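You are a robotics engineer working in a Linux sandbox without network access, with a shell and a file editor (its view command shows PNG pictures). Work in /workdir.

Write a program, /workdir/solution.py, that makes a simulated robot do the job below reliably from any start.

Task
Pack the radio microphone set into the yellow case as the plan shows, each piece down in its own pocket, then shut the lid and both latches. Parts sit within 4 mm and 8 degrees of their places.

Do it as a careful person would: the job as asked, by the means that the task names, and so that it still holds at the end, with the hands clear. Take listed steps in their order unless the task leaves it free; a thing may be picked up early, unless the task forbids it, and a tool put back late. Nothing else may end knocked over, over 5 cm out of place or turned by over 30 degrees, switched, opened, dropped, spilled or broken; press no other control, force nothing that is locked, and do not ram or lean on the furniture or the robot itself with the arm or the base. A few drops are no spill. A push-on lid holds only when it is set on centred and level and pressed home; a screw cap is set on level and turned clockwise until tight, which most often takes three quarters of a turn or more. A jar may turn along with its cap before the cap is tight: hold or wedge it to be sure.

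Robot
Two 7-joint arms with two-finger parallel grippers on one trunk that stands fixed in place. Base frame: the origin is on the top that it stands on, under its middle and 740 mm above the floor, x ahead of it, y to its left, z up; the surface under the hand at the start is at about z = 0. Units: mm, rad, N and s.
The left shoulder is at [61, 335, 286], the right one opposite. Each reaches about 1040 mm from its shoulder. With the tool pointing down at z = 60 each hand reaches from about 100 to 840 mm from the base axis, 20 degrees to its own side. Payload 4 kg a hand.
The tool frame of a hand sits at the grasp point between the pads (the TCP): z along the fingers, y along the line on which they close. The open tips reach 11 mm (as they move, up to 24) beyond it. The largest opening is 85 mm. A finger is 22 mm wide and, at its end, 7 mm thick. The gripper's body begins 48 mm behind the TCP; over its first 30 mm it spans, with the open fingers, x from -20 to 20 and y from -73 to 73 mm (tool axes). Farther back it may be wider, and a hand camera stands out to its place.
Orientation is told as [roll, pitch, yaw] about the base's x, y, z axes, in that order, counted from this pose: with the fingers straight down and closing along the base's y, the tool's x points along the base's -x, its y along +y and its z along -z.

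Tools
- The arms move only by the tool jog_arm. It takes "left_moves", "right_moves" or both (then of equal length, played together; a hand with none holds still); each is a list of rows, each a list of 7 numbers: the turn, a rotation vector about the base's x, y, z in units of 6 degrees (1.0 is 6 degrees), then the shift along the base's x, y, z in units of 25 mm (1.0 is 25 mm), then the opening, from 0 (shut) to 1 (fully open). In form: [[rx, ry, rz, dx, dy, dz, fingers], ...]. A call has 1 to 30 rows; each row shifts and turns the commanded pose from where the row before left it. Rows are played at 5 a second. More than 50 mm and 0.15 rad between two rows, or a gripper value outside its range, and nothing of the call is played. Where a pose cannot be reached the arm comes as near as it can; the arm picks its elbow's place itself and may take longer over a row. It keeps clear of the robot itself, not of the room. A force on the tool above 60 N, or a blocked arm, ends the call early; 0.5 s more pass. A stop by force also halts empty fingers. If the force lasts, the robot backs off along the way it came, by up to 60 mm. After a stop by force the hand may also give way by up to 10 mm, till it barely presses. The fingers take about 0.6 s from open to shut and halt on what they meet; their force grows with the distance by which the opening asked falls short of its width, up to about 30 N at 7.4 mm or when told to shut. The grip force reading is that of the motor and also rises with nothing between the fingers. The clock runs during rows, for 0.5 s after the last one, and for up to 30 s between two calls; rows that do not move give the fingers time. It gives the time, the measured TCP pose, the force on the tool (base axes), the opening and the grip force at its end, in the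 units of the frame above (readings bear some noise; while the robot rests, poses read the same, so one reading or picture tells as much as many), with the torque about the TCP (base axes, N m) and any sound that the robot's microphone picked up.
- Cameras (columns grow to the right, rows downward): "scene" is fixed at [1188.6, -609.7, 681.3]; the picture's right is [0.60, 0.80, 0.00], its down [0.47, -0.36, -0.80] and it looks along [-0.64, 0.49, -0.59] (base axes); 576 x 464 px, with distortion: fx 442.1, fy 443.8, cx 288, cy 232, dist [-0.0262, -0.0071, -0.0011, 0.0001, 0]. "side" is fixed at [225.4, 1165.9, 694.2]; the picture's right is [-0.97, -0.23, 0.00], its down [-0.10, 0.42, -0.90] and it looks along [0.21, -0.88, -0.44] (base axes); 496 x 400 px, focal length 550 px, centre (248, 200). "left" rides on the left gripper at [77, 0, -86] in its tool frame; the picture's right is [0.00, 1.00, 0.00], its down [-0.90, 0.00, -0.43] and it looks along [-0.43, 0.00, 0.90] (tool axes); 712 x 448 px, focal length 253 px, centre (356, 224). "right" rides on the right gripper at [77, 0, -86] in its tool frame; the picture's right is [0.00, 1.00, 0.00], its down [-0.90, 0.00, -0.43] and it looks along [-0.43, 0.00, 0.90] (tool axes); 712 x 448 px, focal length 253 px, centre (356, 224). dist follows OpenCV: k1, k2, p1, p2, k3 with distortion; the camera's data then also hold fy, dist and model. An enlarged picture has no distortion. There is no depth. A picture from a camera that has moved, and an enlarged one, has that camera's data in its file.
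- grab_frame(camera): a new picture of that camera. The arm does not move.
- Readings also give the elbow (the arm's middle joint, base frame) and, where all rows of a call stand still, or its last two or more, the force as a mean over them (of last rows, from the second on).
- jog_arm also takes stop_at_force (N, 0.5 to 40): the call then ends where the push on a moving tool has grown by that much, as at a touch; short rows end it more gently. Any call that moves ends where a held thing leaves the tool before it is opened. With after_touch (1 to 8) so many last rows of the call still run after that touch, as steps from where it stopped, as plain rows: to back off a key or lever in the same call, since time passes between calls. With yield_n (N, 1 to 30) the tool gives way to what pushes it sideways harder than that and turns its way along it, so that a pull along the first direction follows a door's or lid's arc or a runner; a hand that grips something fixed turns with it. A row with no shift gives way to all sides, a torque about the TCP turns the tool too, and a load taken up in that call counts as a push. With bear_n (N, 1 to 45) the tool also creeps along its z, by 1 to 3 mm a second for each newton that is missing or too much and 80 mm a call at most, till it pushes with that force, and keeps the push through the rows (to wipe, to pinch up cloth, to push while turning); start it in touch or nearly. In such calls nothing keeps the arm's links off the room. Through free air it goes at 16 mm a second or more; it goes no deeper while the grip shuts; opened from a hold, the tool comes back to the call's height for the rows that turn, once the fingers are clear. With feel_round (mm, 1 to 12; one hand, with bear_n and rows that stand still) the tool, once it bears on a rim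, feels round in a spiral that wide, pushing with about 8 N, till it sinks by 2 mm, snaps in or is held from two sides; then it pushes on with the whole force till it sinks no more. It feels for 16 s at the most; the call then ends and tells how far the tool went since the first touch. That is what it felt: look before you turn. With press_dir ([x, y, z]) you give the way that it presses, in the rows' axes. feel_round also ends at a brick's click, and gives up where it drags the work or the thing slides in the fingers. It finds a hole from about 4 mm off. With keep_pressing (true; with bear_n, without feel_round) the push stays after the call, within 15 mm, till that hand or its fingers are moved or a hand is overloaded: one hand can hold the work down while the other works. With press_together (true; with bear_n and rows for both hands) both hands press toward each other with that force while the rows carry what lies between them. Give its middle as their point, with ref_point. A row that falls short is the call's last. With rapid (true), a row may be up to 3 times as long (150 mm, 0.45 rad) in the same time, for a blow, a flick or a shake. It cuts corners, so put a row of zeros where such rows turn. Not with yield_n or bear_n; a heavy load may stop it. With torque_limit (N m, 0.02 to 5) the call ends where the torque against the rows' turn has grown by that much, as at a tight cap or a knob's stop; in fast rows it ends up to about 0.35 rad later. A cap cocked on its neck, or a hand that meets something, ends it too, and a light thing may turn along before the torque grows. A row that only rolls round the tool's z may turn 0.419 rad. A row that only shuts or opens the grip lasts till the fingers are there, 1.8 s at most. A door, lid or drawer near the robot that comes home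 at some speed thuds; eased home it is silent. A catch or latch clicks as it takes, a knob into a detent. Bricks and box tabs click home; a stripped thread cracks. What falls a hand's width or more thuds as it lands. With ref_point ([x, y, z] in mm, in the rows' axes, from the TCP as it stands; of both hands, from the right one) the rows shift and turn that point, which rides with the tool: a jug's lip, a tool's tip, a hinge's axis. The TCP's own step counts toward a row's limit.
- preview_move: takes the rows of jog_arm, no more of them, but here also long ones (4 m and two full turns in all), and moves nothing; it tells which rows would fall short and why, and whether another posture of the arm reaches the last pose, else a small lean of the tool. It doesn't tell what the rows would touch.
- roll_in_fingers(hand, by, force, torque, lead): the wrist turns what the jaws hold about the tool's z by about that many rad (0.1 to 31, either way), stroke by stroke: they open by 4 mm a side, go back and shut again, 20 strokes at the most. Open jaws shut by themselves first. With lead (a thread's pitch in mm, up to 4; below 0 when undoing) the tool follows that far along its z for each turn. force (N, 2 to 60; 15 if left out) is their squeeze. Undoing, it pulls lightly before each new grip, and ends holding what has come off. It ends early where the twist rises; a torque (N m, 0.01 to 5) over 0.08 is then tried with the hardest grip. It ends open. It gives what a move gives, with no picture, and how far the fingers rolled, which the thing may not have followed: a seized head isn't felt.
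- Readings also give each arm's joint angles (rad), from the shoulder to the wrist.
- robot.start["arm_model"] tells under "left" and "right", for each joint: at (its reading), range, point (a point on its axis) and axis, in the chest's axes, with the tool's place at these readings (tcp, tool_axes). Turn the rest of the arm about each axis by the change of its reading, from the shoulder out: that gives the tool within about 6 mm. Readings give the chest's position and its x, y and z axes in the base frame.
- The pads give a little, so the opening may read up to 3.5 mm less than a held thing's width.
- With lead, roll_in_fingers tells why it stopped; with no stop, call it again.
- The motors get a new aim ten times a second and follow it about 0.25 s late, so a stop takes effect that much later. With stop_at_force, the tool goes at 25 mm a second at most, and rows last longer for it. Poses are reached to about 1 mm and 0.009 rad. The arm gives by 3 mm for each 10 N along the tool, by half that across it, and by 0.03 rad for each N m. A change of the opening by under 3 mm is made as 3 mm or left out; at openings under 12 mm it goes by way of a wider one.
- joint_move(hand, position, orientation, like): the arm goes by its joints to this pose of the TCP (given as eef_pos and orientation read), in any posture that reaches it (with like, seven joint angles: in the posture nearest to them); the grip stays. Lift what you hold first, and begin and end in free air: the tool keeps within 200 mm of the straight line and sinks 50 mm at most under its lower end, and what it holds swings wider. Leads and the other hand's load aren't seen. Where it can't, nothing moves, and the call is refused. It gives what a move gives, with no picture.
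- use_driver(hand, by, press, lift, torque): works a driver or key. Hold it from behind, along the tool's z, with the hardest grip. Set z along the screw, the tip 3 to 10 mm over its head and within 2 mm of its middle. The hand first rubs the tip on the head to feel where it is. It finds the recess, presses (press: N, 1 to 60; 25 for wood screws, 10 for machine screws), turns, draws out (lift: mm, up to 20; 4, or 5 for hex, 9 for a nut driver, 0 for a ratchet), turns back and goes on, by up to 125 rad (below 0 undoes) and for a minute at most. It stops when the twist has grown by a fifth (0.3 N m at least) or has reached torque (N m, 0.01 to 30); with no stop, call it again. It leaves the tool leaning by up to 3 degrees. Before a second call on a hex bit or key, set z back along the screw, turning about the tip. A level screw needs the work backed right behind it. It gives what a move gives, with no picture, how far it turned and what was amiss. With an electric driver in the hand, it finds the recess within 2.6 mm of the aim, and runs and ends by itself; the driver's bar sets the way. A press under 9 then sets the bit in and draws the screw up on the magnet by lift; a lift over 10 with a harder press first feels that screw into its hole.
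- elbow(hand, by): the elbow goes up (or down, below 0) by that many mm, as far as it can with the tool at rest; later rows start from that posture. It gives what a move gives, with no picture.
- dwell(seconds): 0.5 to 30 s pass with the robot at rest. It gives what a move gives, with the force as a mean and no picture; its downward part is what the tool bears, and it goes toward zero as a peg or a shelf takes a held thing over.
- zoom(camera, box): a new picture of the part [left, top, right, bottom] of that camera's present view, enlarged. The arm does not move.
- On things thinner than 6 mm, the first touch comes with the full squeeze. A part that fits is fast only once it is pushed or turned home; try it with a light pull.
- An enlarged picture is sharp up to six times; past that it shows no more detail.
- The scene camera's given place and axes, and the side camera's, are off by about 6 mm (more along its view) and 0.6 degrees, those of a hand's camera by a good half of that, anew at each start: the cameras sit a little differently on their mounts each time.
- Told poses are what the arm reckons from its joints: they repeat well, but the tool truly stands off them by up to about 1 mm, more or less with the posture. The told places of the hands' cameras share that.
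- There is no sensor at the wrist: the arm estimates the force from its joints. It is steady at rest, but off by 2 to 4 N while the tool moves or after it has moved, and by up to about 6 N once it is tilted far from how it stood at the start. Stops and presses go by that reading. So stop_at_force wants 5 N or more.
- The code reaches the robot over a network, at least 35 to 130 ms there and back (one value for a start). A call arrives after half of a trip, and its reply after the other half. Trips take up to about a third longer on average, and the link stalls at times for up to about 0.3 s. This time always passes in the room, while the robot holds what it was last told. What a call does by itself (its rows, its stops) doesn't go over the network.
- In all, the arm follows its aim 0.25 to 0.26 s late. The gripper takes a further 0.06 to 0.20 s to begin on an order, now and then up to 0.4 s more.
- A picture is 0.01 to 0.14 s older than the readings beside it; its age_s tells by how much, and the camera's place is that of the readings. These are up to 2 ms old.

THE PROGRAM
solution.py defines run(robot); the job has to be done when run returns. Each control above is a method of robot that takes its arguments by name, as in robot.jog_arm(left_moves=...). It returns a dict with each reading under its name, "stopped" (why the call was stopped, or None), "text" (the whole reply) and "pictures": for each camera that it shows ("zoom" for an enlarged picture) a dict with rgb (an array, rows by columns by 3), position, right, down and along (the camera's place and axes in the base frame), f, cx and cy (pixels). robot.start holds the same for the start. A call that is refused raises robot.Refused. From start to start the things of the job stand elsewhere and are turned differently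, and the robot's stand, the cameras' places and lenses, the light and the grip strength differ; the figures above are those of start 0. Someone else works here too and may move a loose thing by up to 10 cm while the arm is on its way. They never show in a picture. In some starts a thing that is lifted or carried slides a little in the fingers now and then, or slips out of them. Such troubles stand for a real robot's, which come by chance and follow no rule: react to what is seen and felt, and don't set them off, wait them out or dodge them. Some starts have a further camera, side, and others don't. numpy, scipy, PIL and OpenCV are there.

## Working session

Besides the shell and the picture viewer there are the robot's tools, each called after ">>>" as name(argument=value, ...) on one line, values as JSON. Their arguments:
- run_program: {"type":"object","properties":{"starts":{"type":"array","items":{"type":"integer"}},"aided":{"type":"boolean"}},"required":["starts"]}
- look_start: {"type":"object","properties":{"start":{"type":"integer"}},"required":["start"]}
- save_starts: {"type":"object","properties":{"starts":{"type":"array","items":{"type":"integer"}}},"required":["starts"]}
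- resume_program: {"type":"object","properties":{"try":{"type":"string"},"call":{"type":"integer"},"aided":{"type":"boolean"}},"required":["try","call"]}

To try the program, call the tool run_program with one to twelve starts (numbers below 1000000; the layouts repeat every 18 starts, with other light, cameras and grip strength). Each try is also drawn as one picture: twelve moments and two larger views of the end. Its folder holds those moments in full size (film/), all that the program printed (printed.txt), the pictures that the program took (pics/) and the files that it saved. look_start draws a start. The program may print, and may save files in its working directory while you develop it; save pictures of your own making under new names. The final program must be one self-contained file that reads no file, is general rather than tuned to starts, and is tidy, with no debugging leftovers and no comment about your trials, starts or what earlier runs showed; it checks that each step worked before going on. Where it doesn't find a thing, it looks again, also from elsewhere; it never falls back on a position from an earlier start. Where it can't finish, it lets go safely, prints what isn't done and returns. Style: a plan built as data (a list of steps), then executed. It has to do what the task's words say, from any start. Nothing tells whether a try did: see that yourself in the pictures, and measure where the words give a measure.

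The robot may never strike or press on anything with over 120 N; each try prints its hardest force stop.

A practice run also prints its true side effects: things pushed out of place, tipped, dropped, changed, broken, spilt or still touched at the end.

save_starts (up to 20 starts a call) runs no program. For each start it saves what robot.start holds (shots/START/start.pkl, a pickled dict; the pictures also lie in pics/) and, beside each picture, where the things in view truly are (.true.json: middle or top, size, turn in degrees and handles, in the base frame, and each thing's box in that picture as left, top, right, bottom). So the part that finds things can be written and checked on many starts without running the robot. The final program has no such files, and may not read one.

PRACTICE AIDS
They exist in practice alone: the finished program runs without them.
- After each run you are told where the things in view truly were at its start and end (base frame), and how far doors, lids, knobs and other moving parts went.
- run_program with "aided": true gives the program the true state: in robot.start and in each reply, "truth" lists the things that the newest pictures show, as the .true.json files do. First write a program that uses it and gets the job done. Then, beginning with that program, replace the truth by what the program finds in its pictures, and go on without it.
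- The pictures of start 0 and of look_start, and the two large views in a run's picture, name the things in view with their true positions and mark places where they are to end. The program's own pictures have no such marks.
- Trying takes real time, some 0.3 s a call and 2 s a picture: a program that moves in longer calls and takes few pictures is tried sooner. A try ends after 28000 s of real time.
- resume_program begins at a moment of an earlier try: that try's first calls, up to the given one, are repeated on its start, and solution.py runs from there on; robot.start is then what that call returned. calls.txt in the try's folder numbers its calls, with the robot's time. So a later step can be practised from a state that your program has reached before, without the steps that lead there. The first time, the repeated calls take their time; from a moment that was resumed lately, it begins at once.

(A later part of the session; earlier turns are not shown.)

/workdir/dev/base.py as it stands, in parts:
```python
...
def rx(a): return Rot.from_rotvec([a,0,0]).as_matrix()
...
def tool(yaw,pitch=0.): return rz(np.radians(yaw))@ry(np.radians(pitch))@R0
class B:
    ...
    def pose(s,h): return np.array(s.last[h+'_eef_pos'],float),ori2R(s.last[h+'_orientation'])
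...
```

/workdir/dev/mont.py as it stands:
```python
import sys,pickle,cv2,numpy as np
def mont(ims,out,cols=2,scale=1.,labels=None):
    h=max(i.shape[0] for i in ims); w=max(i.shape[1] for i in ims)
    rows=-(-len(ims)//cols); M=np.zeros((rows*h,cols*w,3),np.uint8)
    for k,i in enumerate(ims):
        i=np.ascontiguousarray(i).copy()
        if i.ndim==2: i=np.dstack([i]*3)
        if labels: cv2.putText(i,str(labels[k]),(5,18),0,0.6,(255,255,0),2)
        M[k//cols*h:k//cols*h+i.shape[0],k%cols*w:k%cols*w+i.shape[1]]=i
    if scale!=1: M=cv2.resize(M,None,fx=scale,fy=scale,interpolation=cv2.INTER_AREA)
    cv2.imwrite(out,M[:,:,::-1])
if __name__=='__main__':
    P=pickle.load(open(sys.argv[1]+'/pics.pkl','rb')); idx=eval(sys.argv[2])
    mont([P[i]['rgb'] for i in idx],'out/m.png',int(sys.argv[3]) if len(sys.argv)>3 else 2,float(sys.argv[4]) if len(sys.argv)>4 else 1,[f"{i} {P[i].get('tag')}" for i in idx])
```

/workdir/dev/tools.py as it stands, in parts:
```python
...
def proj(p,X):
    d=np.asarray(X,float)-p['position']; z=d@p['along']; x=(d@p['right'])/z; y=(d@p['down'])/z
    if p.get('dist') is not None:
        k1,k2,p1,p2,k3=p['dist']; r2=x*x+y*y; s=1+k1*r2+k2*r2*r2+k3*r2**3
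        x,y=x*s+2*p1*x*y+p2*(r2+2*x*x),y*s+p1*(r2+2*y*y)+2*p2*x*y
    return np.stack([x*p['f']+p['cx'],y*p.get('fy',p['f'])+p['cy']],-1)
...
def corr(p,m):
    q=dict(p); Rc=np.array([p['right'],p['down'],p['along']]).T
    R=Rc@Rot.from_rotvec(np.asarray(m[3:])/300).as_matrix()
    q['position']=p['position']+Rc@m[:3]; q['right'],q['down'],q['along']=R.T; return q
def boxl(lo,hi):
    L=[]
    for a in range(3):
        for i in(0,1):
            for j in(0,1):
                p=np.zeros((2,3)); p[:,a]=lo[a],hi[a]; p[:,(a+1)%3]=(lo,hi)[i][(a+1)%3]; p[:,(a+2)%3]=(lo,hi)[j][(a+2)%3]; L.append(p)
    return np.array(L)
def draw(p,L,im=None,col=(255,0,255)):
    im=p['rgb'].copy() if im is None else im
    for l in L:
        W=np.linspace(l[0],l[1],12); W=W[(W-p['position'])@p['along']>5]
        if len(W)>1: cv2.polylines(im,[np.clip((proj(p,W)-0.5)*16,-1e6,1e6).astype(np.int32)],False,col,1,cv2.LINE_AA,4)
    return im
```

View /workdir/out/m.png

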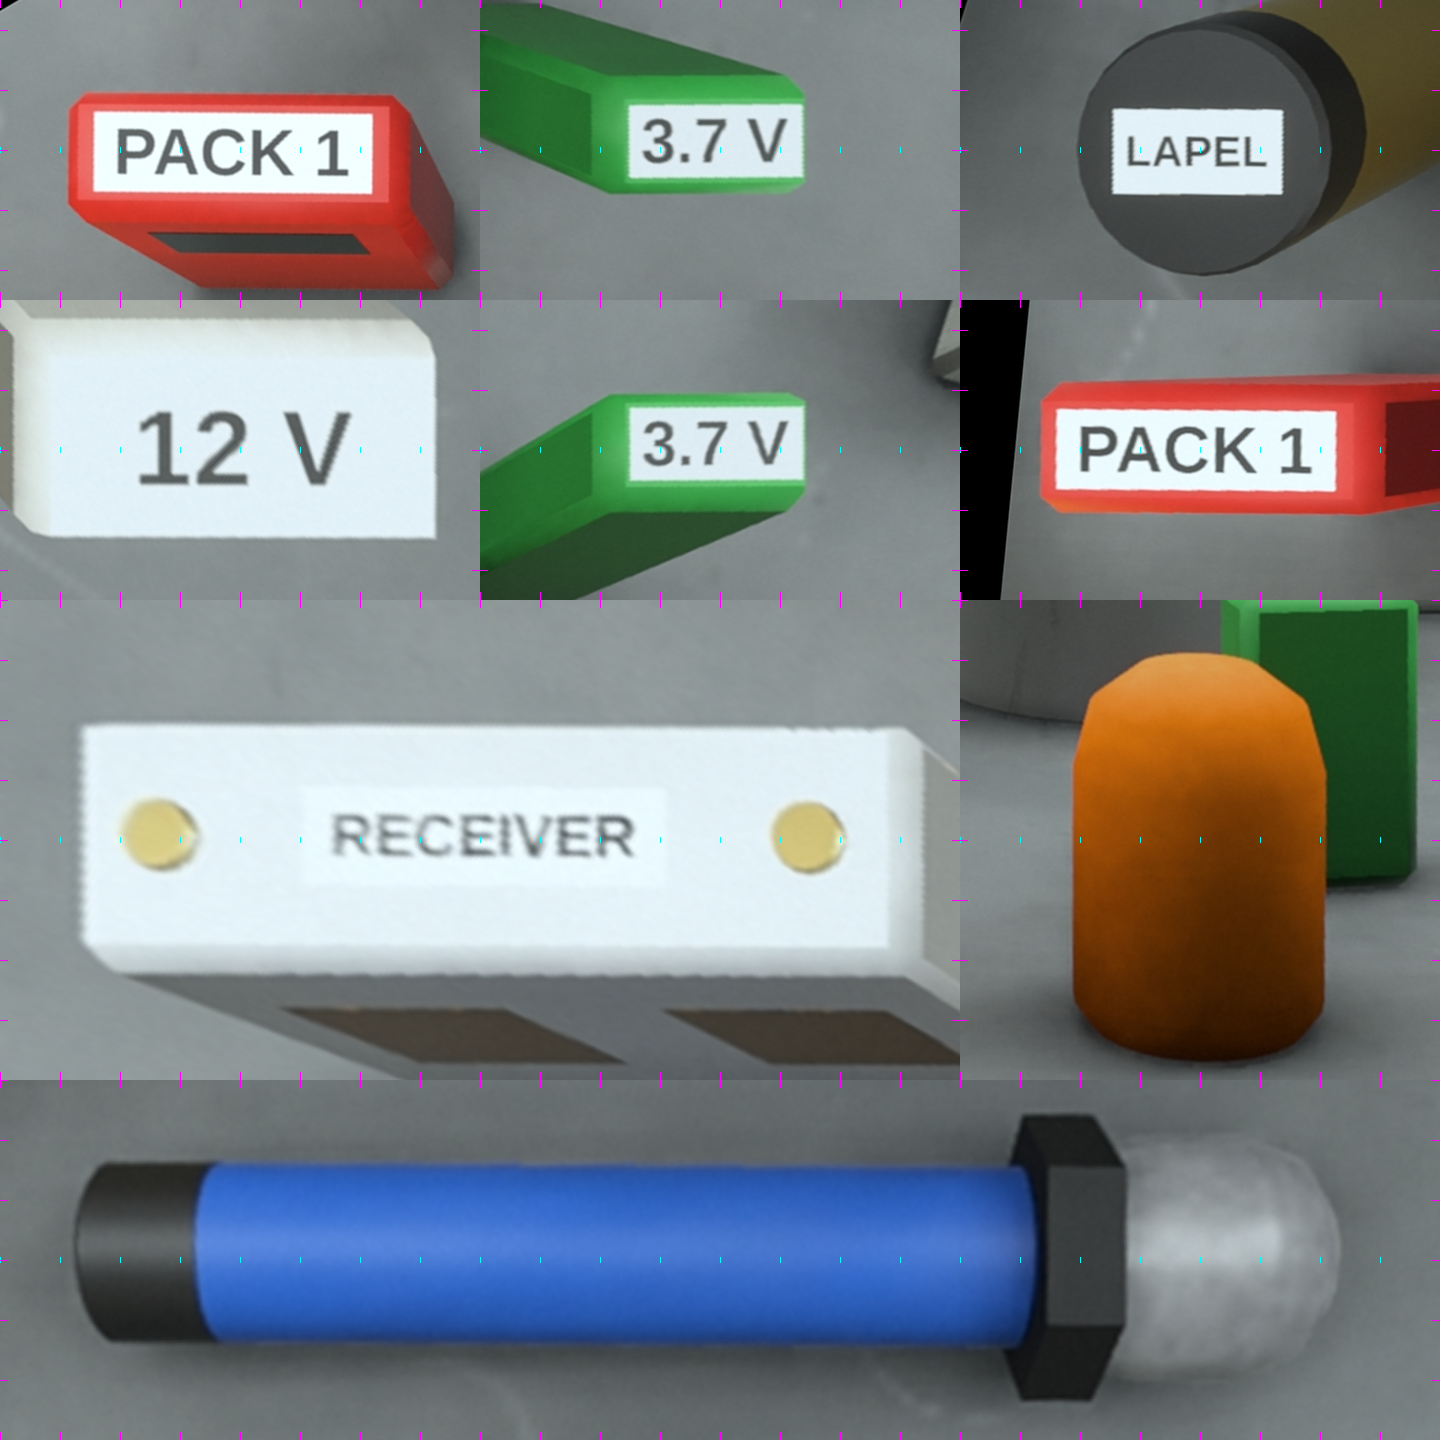

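```bash
mkdir -p /workdir/src; cd /workdir; cat > src/a_geometry.py <<'E'
# ---------------------------------------------------------------- geometry

DOWN = np.diag([-1.0, 1.0, -1.0])       # the tool's axes at orientation [0, 0, 0]
UP = np.array([0.0, 0.0, 1.0])
LENS = np.array([77.0, 0.0, -86.0])     # a hand camera's place in its tool frame
FULL_OPENING = 85.0


def turn(roll=0.0, pitch=0.0, yaw=0.0):
    return Rotation.from_euler("xyz", [roll, pitch, yaw]).as_matrix()


def spin(vector):
    return Rotation.from_rotvec(vector).as_matrix()


def wrap(angle):
    return (angle + np.pi) % (2 * np.pi) - np.pi


def unit(vector):
    return vector / np.maximum(np.linalg.norm(vector, axis=-1, keepdims=True), 1e-9)


class Frame:
    """A rigid placement; calling it maps local points to the outer frame."""

    def __init__(self, origin=(0, 0, 0), axes=None):
        self.origin = np.array(origin, float)
        self.axes = np.eye(3) if axes is None else np.array(axes, float)

    @staticmethod
    def flat(x, y, yaw, z=0.0):
        return Frame((x, y, z), turn(yaw=yaw))

    @staticmethod
    def of_tool(pose):
        return Frame(pose[:3], turn(*pose[3:]) @ DOWN)

    def __call__(self, points):
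        return np.asarray(points, float) @ self.axes.T + self.origin

    def __matmul__(self, inner):
        return Frame(self(inner.origin), self.axes @ inner.axes)

    def inverse(self):
        return Frame(-self.origin @ self.axes, self.axes.T)

    def local(self, points):
        return (np.asarray(points, float) - self.origin) @ self.axes

    def shifted(self, shift):
        return Frame(self.origin + shift, self.axes)

    @property
    def yaw(self):
        return np.arctan2(self.axes[1, 0], self.axes[0, 0])

    def tool_pose(self, near_yaw=0.0):
        """[x, y, z, roll, pitch, yaw] of a tool in this frame."""
        roll, pitch, yaw = Rotation.from_matrix(self.axes @ DOWN).as_euler("xyz")
        return np.r_[self.origin, roll, pitch, near_yaw + wrap(yaw - near_yaw)]


def shifted(pose, shift):
    return np.r_[pose[:3] + shift, pose[3:]]


def between(poses, stride=20.0, swing=0.1):
    """Closely spaced poses along straight legs through the given ones."""
    out = [np.array(poses[:1], float)]
    for a, b in zip(poses, poses[1:]):
        count = max(np.linalg.norm(b[:3] - a[:3]) / stride, np.abs(b[3:] - a[3:]).sum() / swing, 1)
        out.append(np.linspace(a, b, int(np.ceil(count)) + 1)[1:])
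    return np.concatenate(out)


Solid = namedtuple("Solid", "name frame half round")


def block(name, frame, low, high, round=False):
    """A box, or an upright cylinder, between two corners in a frame."""
    low, high = np.array(low, float), np.array(high, float)
    return Solid(name, frame @ Frame((low + high) / 2), (high - low) / 2, round)


class Solids:
    """A set of obstacles that answers distance and line-of-sight questions."""

    def __init__(self, solids):
        self.solids = list(solids)
        self.centre = np.array([s.frame.origin for s in self.solids], np.float32).reshape(-1, 3)
        self.axes = np.array([s.frame.axes for s in self.solids], np.float32).reshape(-1, 3, 3)
        self.half = np.array([s.half for s in self.solids], np.float32).reshape(-1, 3)
        self.extent = np.einsum("mij,mj->mi", np.abs(self.axes), self.half)

    def clearance(self, centres, radii, far=40.0):
        """The least gap to each set of spheres (sets, spheres, 3), up to `far`."""
        points = centres.reshape(-1, 3).astype(np.float32)
        radii = np.broadcast_to(radii, centres.shape[:2]).ravel().astype(np.float32)
        x, y, z = np.ascontiguousarray(points.T)
        reach = radii + np.float32(far)
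        gaps = np.full(len(points), far, np.float32)
        for solid, centre, axes, half, extent in zip(self.solids, self.centre, self.axes, self.half, self.extent):
            near = np.flatnonzero((np.abs(z - centre[2]) - extent[2] < reach) & (np.abs(x - centre[0]) - extent[0] < reach)
                                  & (np.abs(y - centre[1]) - extent[1] < reach))
            if len(near):
                local = np.abs((points[near] - centre) @ axes)
                if solid.round:
                    local[:, :2] = np.hypot(local[:, :1], local[:, 1:2]) * np.float32([1, 0])
                over = local - half
                gap = np.linalg.norm(np.maximum(over, 0), axis=1) + np.minimum(over.max(1), 0)
                gaps[near] = np.minimum(gaps[near], gap - radii[near])
        return gaps.reshape(centres.shape[:2]).min(1)

    def hide(self, eye, points, spare=1.5):
        """Which points are out of sight from the eye."""
        start = np.einsum("mi,mij->mj", eye - self.centre, self.axes)
        way = np.einsum("ni,mij->nmj", points - eye, self.axes) + 1e-9
        one, two = (-self.half - start) / way, (self.half - start) / way
        enter, leave = np.minimum(one, two).max(2), np.maximum(one, two).min(2)
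        limit = 1 - spare / np.linalg.norm(points - eye, axis=1)
        return ((enter < leave) & (leave > 0) & (enter < limit[:, None])).any(1)


def tip_reach(opening):
    """How far the finger tips reach beyond the TCP at an opening."""
    return np.sqrt(57.5 ** 2 - (opening / 2 - 5.7) ** 2) - 33.0


def chain(a, b, radius, count):
    return np.c_[np.linspace(a, b, count), np.full(count, radius)]


def hand_spheres(opening):
    """Spheres (x, y, z, radius) in the tool frame that fill the gripper, its camera and the wrist."""
    half, tip = opening / 2, tip_reach(opening)
    crank = np.radians(33.3) - np.arcsin((half - 5.7) / 57.5)
    knuckle = np.array([0, 30.6 + 31.7 * np.cos(crank), -83.5 + 31.7 * np.sin(crank)])
    heel = np.array([0, half + 25.5, tip - 51])
    quarter = np.concatenate([
        chain((7.5, half + 3.5, tip - 3.5), (7.5, half + 3.5, tip - 35), 3.7, 7),
        chain((4, half + 6.5, tip - 23), (4, half + 8, tip - 42), 6.5, 4),
        chain((6, half + 16, tip - 47), heel + (6, 0, 0), 7, 2),
        chain(heel + (7, 0, -6), knuckle + (7, 0, 0), 8, 4),
        chain((12.5, half + 7.5, tip - 46), (12.5, 13, -77), 7, 5),
        chain((5, 45, -84), (5, 28, -86), 12, 2),
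    ])
    fingers = np.concatenate([quarter * (sx, sy, 1, 1) for sx in (1, -1) for sy in (1, -1)])
    tips = np.array([(0, side * (half + 3.5), tip - 3.5, 3.7) for side in (1, -1)])
    body = np.concatenate([
        chain((0, -17, -84), (0, 17, -84), 22, 3),
        chain((0, 0, -110), (0, 0, -130), 40, 2),
        chain((0, 0, -160), (0, 0, -310), 43, 7),
        chain((-42, 0, -100), (-42, 0, -120), 17, 2),
        chain((80, 0, -100), (80, 0, -100), 19, 1),
        chain((62, 0, -110), (45, 0, -120), 11, 2),
        chain((66, -34, -156), (66, 34, -156), 17, 5),
        chain((42, -32, -156), (42, 32, -156), 17, 2),
    ])
    return np.concatenate([fingers, tips, body])
E
cat > src/0_head.py <<'E'
"""Packs the radio microphone set into the yellow case, then shuts the lid and both latches."""

import itertools
import time
from collections import namedtuple

import cv2
import numpy as np
from scipy.optimize import minimize
from scipy.spatial.transform import Rotation
E
cat > dev/m7.py <<'E'
from tools import *
exec(open('src/0_head.py').read()); exec(open('src/a_geometry.py').read())
v=np.load('out/v4.npy')
P=[p for p in pickle.load(open('runs/006_start4/pics.pkl','rb')) if p['tag']=='grip']
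def sph(p,S,F,col=(0,255,0)):
    im=p['rgb'].copy(); W=F(S[:,:3]); u=proj(p,W); d=(W-p['position'])@p['along']
    m=np.zeros(im.shape[:2],np.uint8)
    for a,b,r in zip(u,d,S[:,3]):
        if b>r+5: cv2.circle(m,tuple(int(x) for x in a),int(r*p['f']/b),1,-1)
    im=np.clip(im*1.5,0,255).astype(np.uint8)
    cv2.drawContours(im,cv2.findContours(m,cv2.RETR_LIST,1)[0],-1,col,1); return im
ims=[cv2.resize(sph(p,hand_spheres(o),Frame([560,-100,300],tool(y)))[20:320,200:500],None,fx=1.5,fy=1.5) for p,o,y in zip(P,(85,25.5,42.5),(134,90,180))]
Q=[corr(p,v[:6]) for p in pickle.load(open('runs/005_start4/pics.pkl','rb'))]
ims2=[sph(Q[i],hand_spheres(Q[i]['opening']),Frame(Q[i]['tcp'],Q[i]['R'])) for i in(7,9)]
out=np.zeros((900,1424,3),np.uint8); out[:450,:1350]=np.hstack(ims); out[450:898]=np.hstack(ims2)
cv2.imwrite('out/m.png',out[...,::-1])
ims=[]
for s,c in((4,'scene'),(2,'side'),(0,'scene'),(7,'scene'),(4,'side'),(9,'scene')):
    p=pickle.load(open(f'shots/{s}/start.pkl','rb'))['pictures'][c]
    t=[t for t in json.load(open(f'shots/{s}/pics/000_{c}.true.json'))['things'] if t['name']=='packing plan'][0]
    F=Frame.flat(*t['centre'][:2],np.radians(t['yaw']))
    B=F@Frame([0,-96.5,0],rx(np.radians(60)))
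    im=draw(p,F(boxl([-210,-96.5,0],[210,96.5,265])))
    ims.append(draw(p,B(boxl([-210,0,0],[210,300,0])),im,(0,255,255)))
mont(ims,'out/m2.png',3,0.85)
E
python3 dev/m7.py
```

```text
(no output)
```

View /workdir/out/m.png

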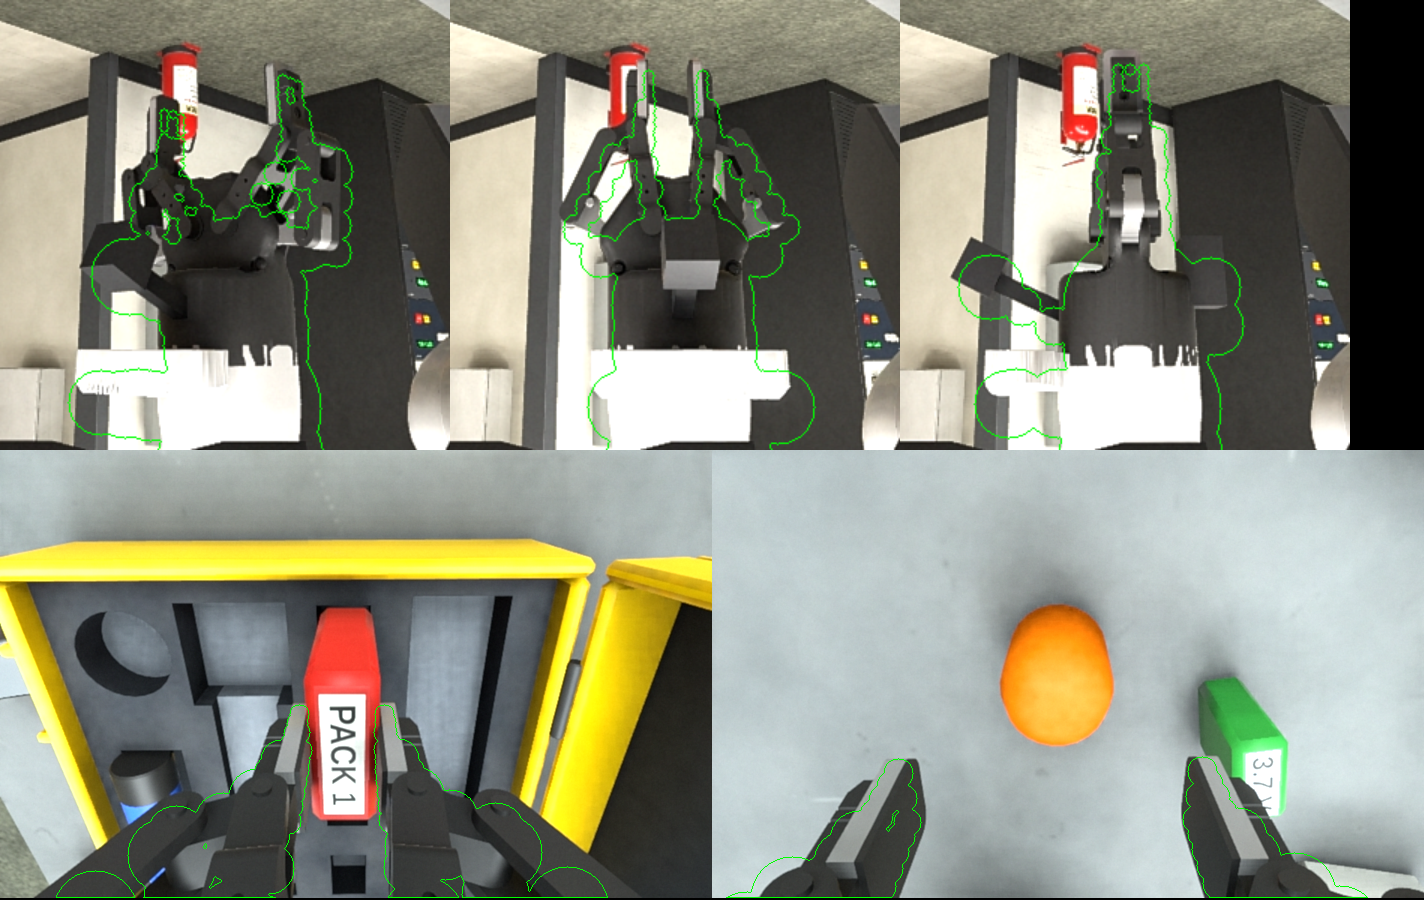

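View /workdir/out/m2.png

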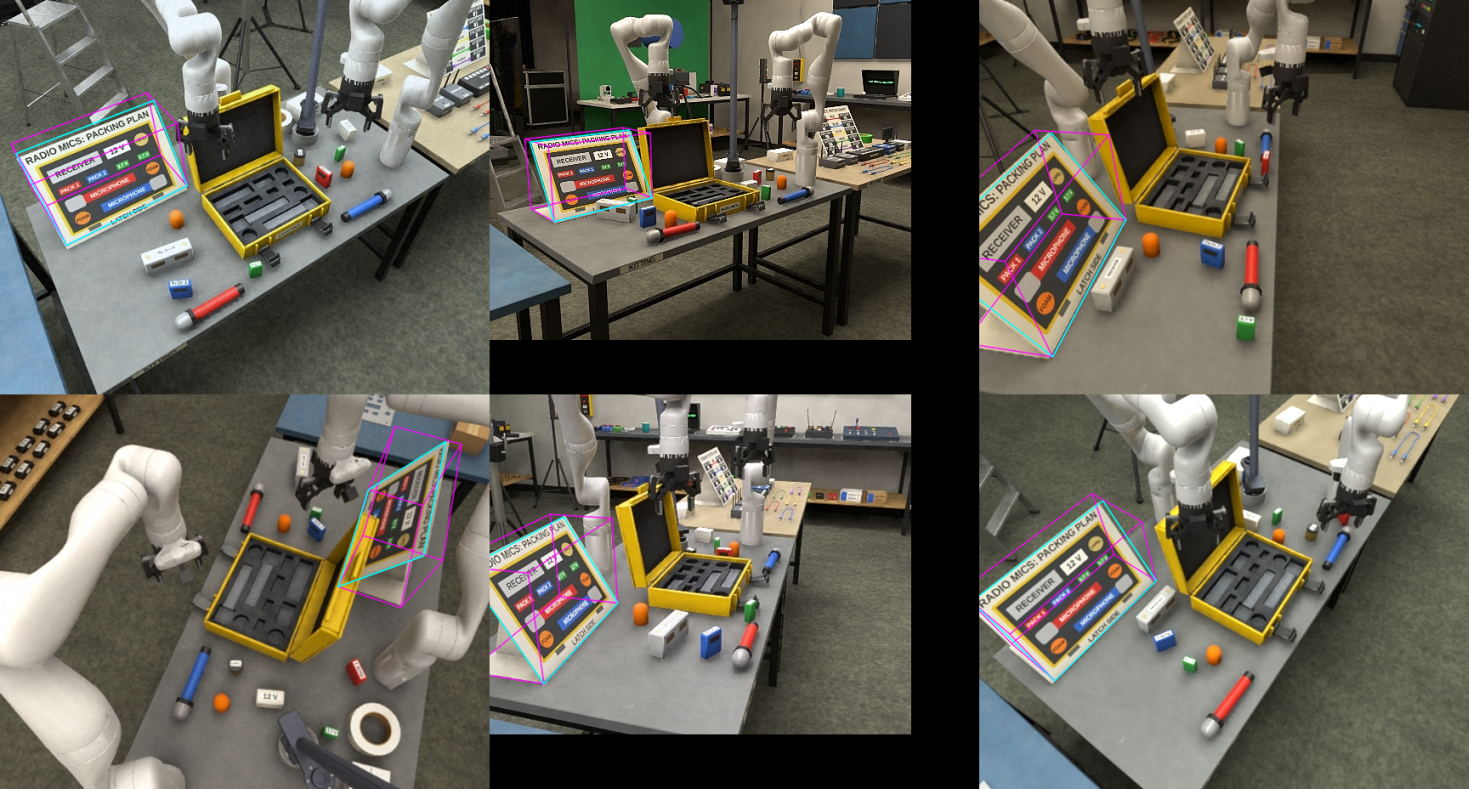

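```bash
cd /workdir; python3 - <<'E'
s=open('src/a_geometry.py').read()
a=s.index("    quarter = np.concatenate(["); b=s.index("    fingers = np.concatenate")
s=s[:a]+'''    quarter = np.concatenate([
        chain((7.7, half + 3.5, tip - 3.3), (7.7, half + 3.5, tip - 35), 3.7, 8),
        chain((4, half + 7, tip - 21), (5, half + 8, tip - 33), 5.5, 3),
        chain((11, half + 9, tip - 43), heel + (11, 0, 2), 7.5, 3),
        chain(heel + (11, 3, -6), knuckle + (11, 0, 0), 8, 4),
        chain((13, half + 6, tip - 52), (13, 13, -77), 7, 4),
        chain((5, 45, -82), (5, 28, -84), 12, 2),
    ])
'''+s[b:]
s=s.replace("(0, -17, -84), (0, 17, -84), 22, 3","(0, -17, -82), (0, 17, -82), 22, 3").replace("(-42, 0, -100), (-42, 0, -120)","(-40, 0, -94), (-40, 0, -112)").replace("(80, 0, -100), (80, 0, -100), 19, 1","(82, 0, -97), (82, 0, -97), 20, 1").replace("-156","-150")
open('src/a_geometry.py','w').write(s)
s=open('dev/m7.py').read()
s=s[:s.index("ims=[]\nfor s,c")].replace("Frame([560,-100,300],tool(y))","Frame([557,-100,295],tool(y))")
open('dev/m7.py','w').write(s)
E
python3 dev/m7.py
```

```text
(no output)
```

View /workdir/out/m.png

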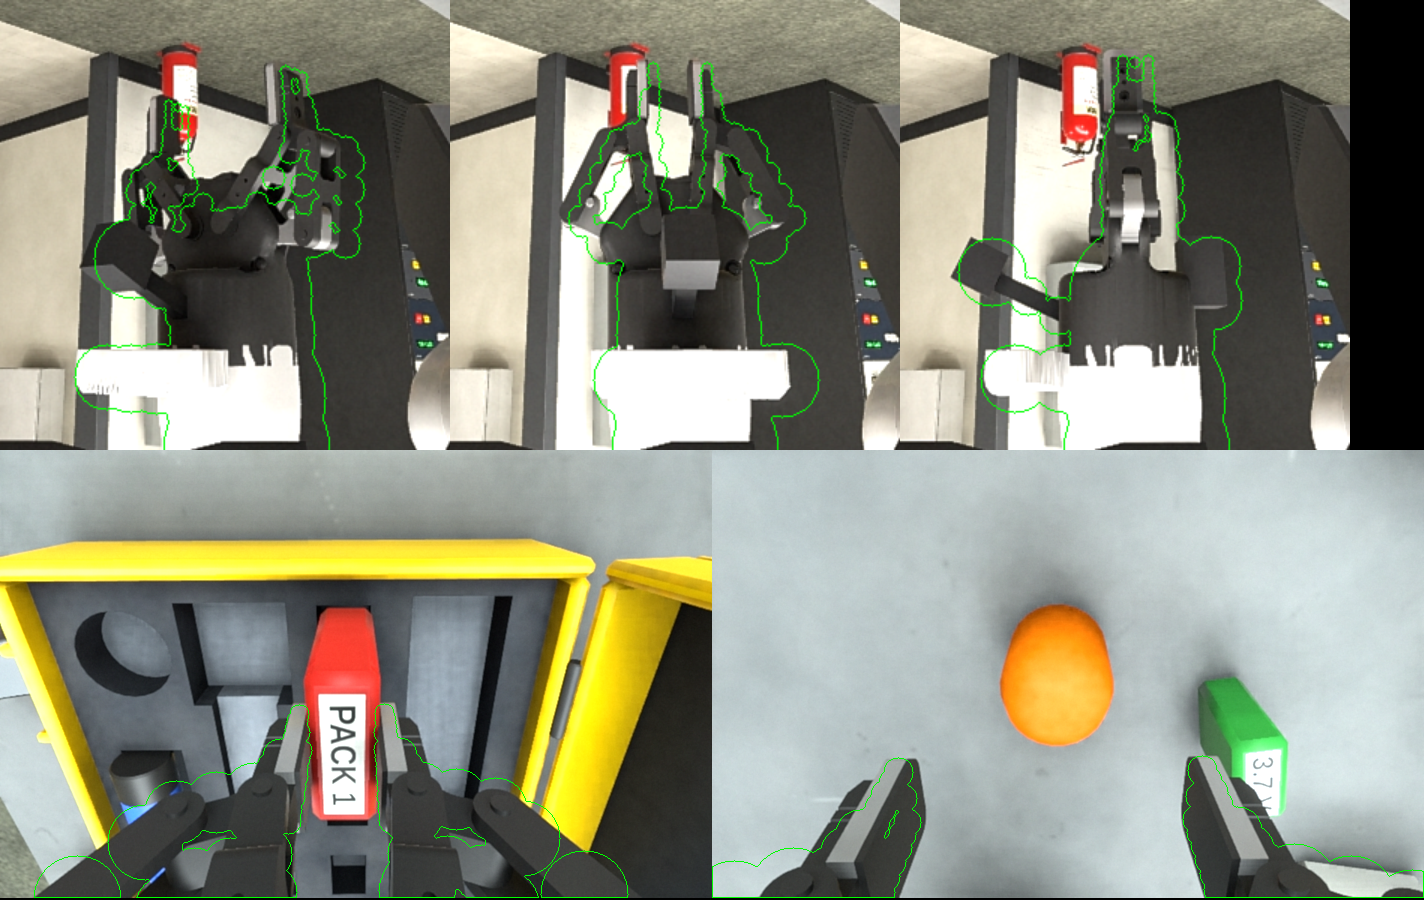

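```bash
cd /workdir && ls -la . src dev out runs && cat src/0_head.py src/a_geometry.py
```

```text
.:
total 44
drwxr-xr-x  9 agent agent 4096 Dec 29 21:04 .
drwxr-xr-x 22 root  root  4096 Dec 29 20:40 ..
drwxr-xr-x  2 agent agent 4096 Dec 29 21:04 dev
drwxr-xr-x  2 agent agent 4096 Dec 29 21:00 out
drwxr-xr-x  2 agent agent 4096 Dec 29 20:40 pics
drwxr-xr-x  7 agent agent 4096 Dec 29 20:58 runs
drwxr-xr-x 20 agent agent 4096 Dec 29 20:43 shots
-rw-r--r--  1 agent agent 6291 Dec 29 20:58 solution.py
drwxr-xr-x  2 agent agent 4096 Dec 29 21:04 src
drwxr-xr-x  3 agent agent 4096 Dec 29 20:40 start0

dev:
total 76
drwxr-xr-x 2 agent agent 4096 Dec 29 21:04 .
drwxr-xr-x 9 agent agent 4096 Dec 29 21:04 ..
-rw-r--r-- 1 agent agent 2298 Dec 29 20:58 base.py
-rw-r--r-- 1 agent agent 1317 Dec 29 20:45 ex1.py
-rw-r--r-- 1 agent agent 1882 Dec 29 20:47 ex2.py
-rw-r--r-- 1 agent agent 2982 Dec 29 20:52 ex3.py
-rw-r--r-- 1 agent agent 1988 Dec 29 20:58 ex4.py
-rw-r--r-- 1 agent agent  563 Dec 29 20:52 k1.py
-rw-r--r-- 1 agent agent 2005 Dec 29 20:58 kin0.py
-rw-r--r-- 1 agent agent  792 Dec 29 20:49 m1.py
-rw-r--r-- 1 agent agent 3588 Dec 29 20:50 m2.py
-rw-r--r-- 1 agent agent  890 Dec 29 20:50 m3.py
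-rw-r--r-- 1 agent agent 1557 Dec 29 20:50 m4.py
-rw-r--r-- 1 agent agent 1063 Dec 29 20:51 m5.py
-rw-r--r-- 1 agent agent 2416 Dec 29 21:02 m6.py
-rw-r--r-- 1 agent agent 1056 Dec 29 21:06 m7.py
-rw-r--r-- 1 agent agent  875 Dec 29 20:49 mont.py
-rw-r--r-- 1 agent agent  778 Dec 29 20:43 summ.py
-rw-r--r-- 1 agent agent 2176 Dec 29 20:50 tools.py

out:
total 13784
drwxr-xr-x 2 agent agent    4096 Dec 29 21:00 .
drwxr-xr-x 9 agent agent    4096 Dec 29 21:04 ..
-rw-r--r-- 1 agent agent 1625753 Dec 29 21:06 m.png
-rw-r--r-- 1 agent agent 1889333 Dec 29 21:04 m2.png
-rw-r--r-- 1 agent agent 3746355 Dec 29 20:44 scene0.png
-rw-r--r-- 1 agent agent 3737820 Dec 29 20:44 scene1.png
-rw-r--r-- 1 agent agent 3067260 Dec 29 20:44 side.png
-rw-r--r-- 1 agent agent   25214 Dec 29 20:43 summ.txt
-rw-r--r-- 1 agent agent     600 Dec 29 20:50 v4.npy

runs:
total 28
drwxr-xr-x 7 agent agent 4096 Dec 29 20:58 .
drwxr-xr-x 9 agent agent 4096 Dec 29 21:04 ..
drwxr-xr-x 3 agent agent 4096 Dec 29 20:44 002_start7
drwxr-xr-x 4 agent agent 4096 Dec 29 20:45 003_start4
drwxr-xr-x 4 agent agent 4096 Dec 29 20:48 004_start4
drwxr-xr-x 4 agent agent 4096 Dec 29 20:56 005_start4
drwxr-xr-x 4 agent agent 4096 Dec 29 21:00 006_start4

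src:
total 20
drwxr-xr-x 2 agent agent 4096 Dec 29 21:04 .
drwxr-xr-x 9 agent agent 4096 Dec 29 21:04 ..
-rw-r--r-- 1 agent agent  273 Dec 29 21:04 0_head.py
-rw-r--r-- 1 agent agent 6758 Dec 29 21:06 a_geometry.py
"""Packs the radio microphone set into the yellow case, then shuts the lid and both latches."""

import itertools
import time
from collections import namedtuple

import cv2
import numpy as np
from scipy.optimize import minimize
from scipy.spatial.transform import Rotation
# ---------------------------------------------------------------- geometry

DOWN = np.diag([-1.0, 1.0, -1.0])       # the tool's axes at orientation [0, 0, 0]
UP = np.array([0.0, 0.0, 1.0])
LENS = np.array([77.0, 0.0, -86.0])     # a hand camera's place in its tool frame
FULL_OPENING = 85.0


def turn(roll=0.0, pitch=0.0, yaw=0.0):
    return Rotation.from_euler("xyz", [roll, pitch, yaw]).as_matrix()


def spin(vector):
    return Rotation.from_rotvec(vector).as_matrix()


def wrap(angle):
    return (angle + np.pi) % (2 * np.pi) - np.pi


def unit(vector):
    return vector / np.maximum(np.linalg.norm(vector, axis=-1, keepdims=True), 1e-9)


class Frame:
    """A rigid placement; calling it maps local points to the outer frame."""

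    def __init__(self, origin=(0, 0, 0), axes=None):
        self.origin = np.array(origin, float)
        self.axes = np.eye(3) if axes is None else np.array(axes, float)

    @staticmethod
    def flat(x, y, yaw, z=0.0):
        return Frame((x, y, z), turn(yaw=yaw))

    @staticmethod
    def of_tool(pose):
        return Frame(pose[:3], turn(*pose[3:]) @ DOWN)

    def __call__(self, points):
        return np.asarray(points, float) @ self.axes.T + self.origin

    def __matmul__(self, inner):
        return Frame(self(inner.origin), self.axes @ inner.axes)

    def inverse(self):
        return Frame(-self.origin @ self.axes, self.axes.T)

    def local(self, points):
        return (np.asarray(points, float) - self.origin) @ self.axes

    def shifted(self, shift):
        return Frame(self.origin + shift, self.axes)

    @property
    def yaw(self):
        return np.arctan2(self.axes[1, 0], self.axes[0, 0])

    def tool_pose(self, near_yaw=0.0):
        """[x, y, z, roll, pitch, yaw] of a tool in this frame."""
        roll, pitch, yaw = Rotation.from_matrix(self.axes @ DOWN).as_euler("xyz")
        return np.r_[self.origin, roll, pitch, near_yaw + wrap(yaw - near_yaw)]


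def shifted(pose, shift):
    return np.r_[pose[:3] + shift, pose[3:]]


def between(poses, stride=20.0, swing=0.1):
    """Closely spaced poses along straight legs through the given ones."""
    out = [np.array(poses[:1], float)]
    for a, b in zip(poses, poses[1:]):
        count = max(np.linalg.norm(b[:3] - a[:3]) / stride, np.abs(b[3:] - a[3:]).sum() / swing, 1)
        out.append(np.linspace(a, b, int(np.ceil(count)) + 1)[1:])
    return np.concatenate(out)


Solid = namedtuple("Solid", "name frame half round")


def block(name, frame, low, high, round=False):
    """A box, or an upright cylinder, between two corners in a frame."""
    low, high = np.array(low, float), np.array(high, float)
    return Solid(name, frame @ Frame((low + high) / 2), (high - low) / 2, round)


class Solids:
    """A set of obstacles that answers distance and line-of-sight questions."""

    def __init__(self, solids):
        self.solids = list(solids)
        self.centre = np.array([s.frame.origin for s in self.solids], np.float32).reshape(-1, 3)
        self.axes = np.array([s.frame.axes for s in self.solids], np.float32).reshape(-1, 3, 3)
        self.half = np.array([s.half for s in self.solids], np.float32).reshape(-1, 3)
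        self.extent = np.einsum("mij,mj->mi", np.abs(self.axes), self.half)

    def clearance(self, centres, radii, far=40.0):
        """The least gap to each set of spheres (sets, spheres, 3), up to `far`."""
        points = centres.reshape(-1, 3).astype(np.float32)
        radii = np.broadcast_to(radii, centres.shape[:2]).ravel().astype(np.float32)
        x, y, z = np.ascontiguousarray(points.T)
        reach = radii + np.float32(far)
        gaps = np.full(len(points), far, np.float32)
        for solid, centre, axes, half, extent in zip(self.solids, self.centre, self.axes, self.half, self.extent):
            near = np.flatnonzero((np.abs(z - centre[2]) - extent[2] < reach) & (np.abs(x - centre[0]) - extent[0] < reach)
                                  & (np.abs(y - centre[1]) - extent[1] < reach))
            if len(near):
                local = np.abs((points[near] - centre) @ axes)
                if solid.round:
                    local[:, :2] = np.hypot(local[:, :1], local[:, 1:2]) * np.float32([1, 0])
                over = local - half
                gap = np.linalg.norm(np.maximum(over, 0), axis=1) + np.minimum(over.max(1), 0)
                gaps[near] = np.minimum(gaps[near], gap - radii[near])
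        return gaps.reshape(centres.shape[:2]).min(1)

    def hide(self, eye, points, spare=1.5):
        """Which points are out of sight from the eye."""
        start = np.einsum("mi,mij->mj", eye - self.centre, self.axes)
        way = np.einsum("ni,mij->nmj", points - eye, self.axes) + 1e-9
        one, two = (-self.half - start) / way, (self.half - start) / way
        enter, leave = np.minimum(one, two).max(2), np.maximum(one, two).min(2)
        limit = 1 - spare / np.linalg.norm(points - eye, axis=1)
        return ((enter < leave) & (leave > 0) & (enter < limit[:, None])).any(1)


def tip_reach(opening):
    """How far the finger tips reach beyond the TCP at an opening."""
    return np.sqrt(57.5 ** 2 - (opening / 2 - 5.7) ** 2) - 33.0


def chain(a, b, radius, count):
    return np.c_[np.linspace(a, b, count), np.full(count, radius)]


def hand_spheres(opening):
    """Spheres (x, y, z, radius) in the tool frame that fill the gripper, its camera and the wrist."""
    half, tip = opening / 2, tip_reach(opening)
    crank = np.radians(33.3) - np.arcsin((half - 5.7) / 57.5)
    knuckle = np.array([0, 30.6 + 31.7 * np.cos(crank), -83.5 + 31.7 * np.sin(crank)])
    heel = np.array([0, half + 25.5, tip - 51])
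    quarter = np.concatenate([
        chain((7.7, half + 3.5, tip - 3.3), (7.7, half + 3.5, tip - 35), 3.7, 8),
        chain((4, half + 7, tip - 21), (5, half + 8, tip - 33), 5.5, 3),
        chain((11, half + 9, tip - 43), heel + (11, 0, 2), 7.5, 3),
        chain(heel + (11, 3, -6), knuckle + (11, 0, 0), 8, 4),
        chain((13, half + 6, tip - 52), (13, 13, -77), 7, 4),
        chain((5, 45, -82), (5, 28, -84), 12, 2),
    ])
    fingers = np.concatenate([quarter * (sx, sy, 1, 1) for sx in (1, -1) for sy in (1, -1)])
    tips = np.array([(0, side * (half + 3.5), tip - 3.5, 3.7) for side in (1, -1)])
    body = np.concatenate([
        chain((0, -17, -82), (0, 17, -82), 22, 3),
        chain((0, 0, -110), (0, 0, -130), 40, 2),
        chain((0, 0, -160), (0, 0, -310), 43, 7),
        chain((-40, 0, -94), (-40, 0, -112), 17, 2),
        chain((82, 0, -97), (82, 0, -97), 20, 1),
        chain((62, 0, -110), (45, 0, -120), 11, 2),
        chain((66, -34, -150), (66, 34, -150), 17, 5),
        chain((42, -32, -150), (42, 32, -150), 17, 2),
    ])
    return np.concatenate([fingers, tips, body])
```

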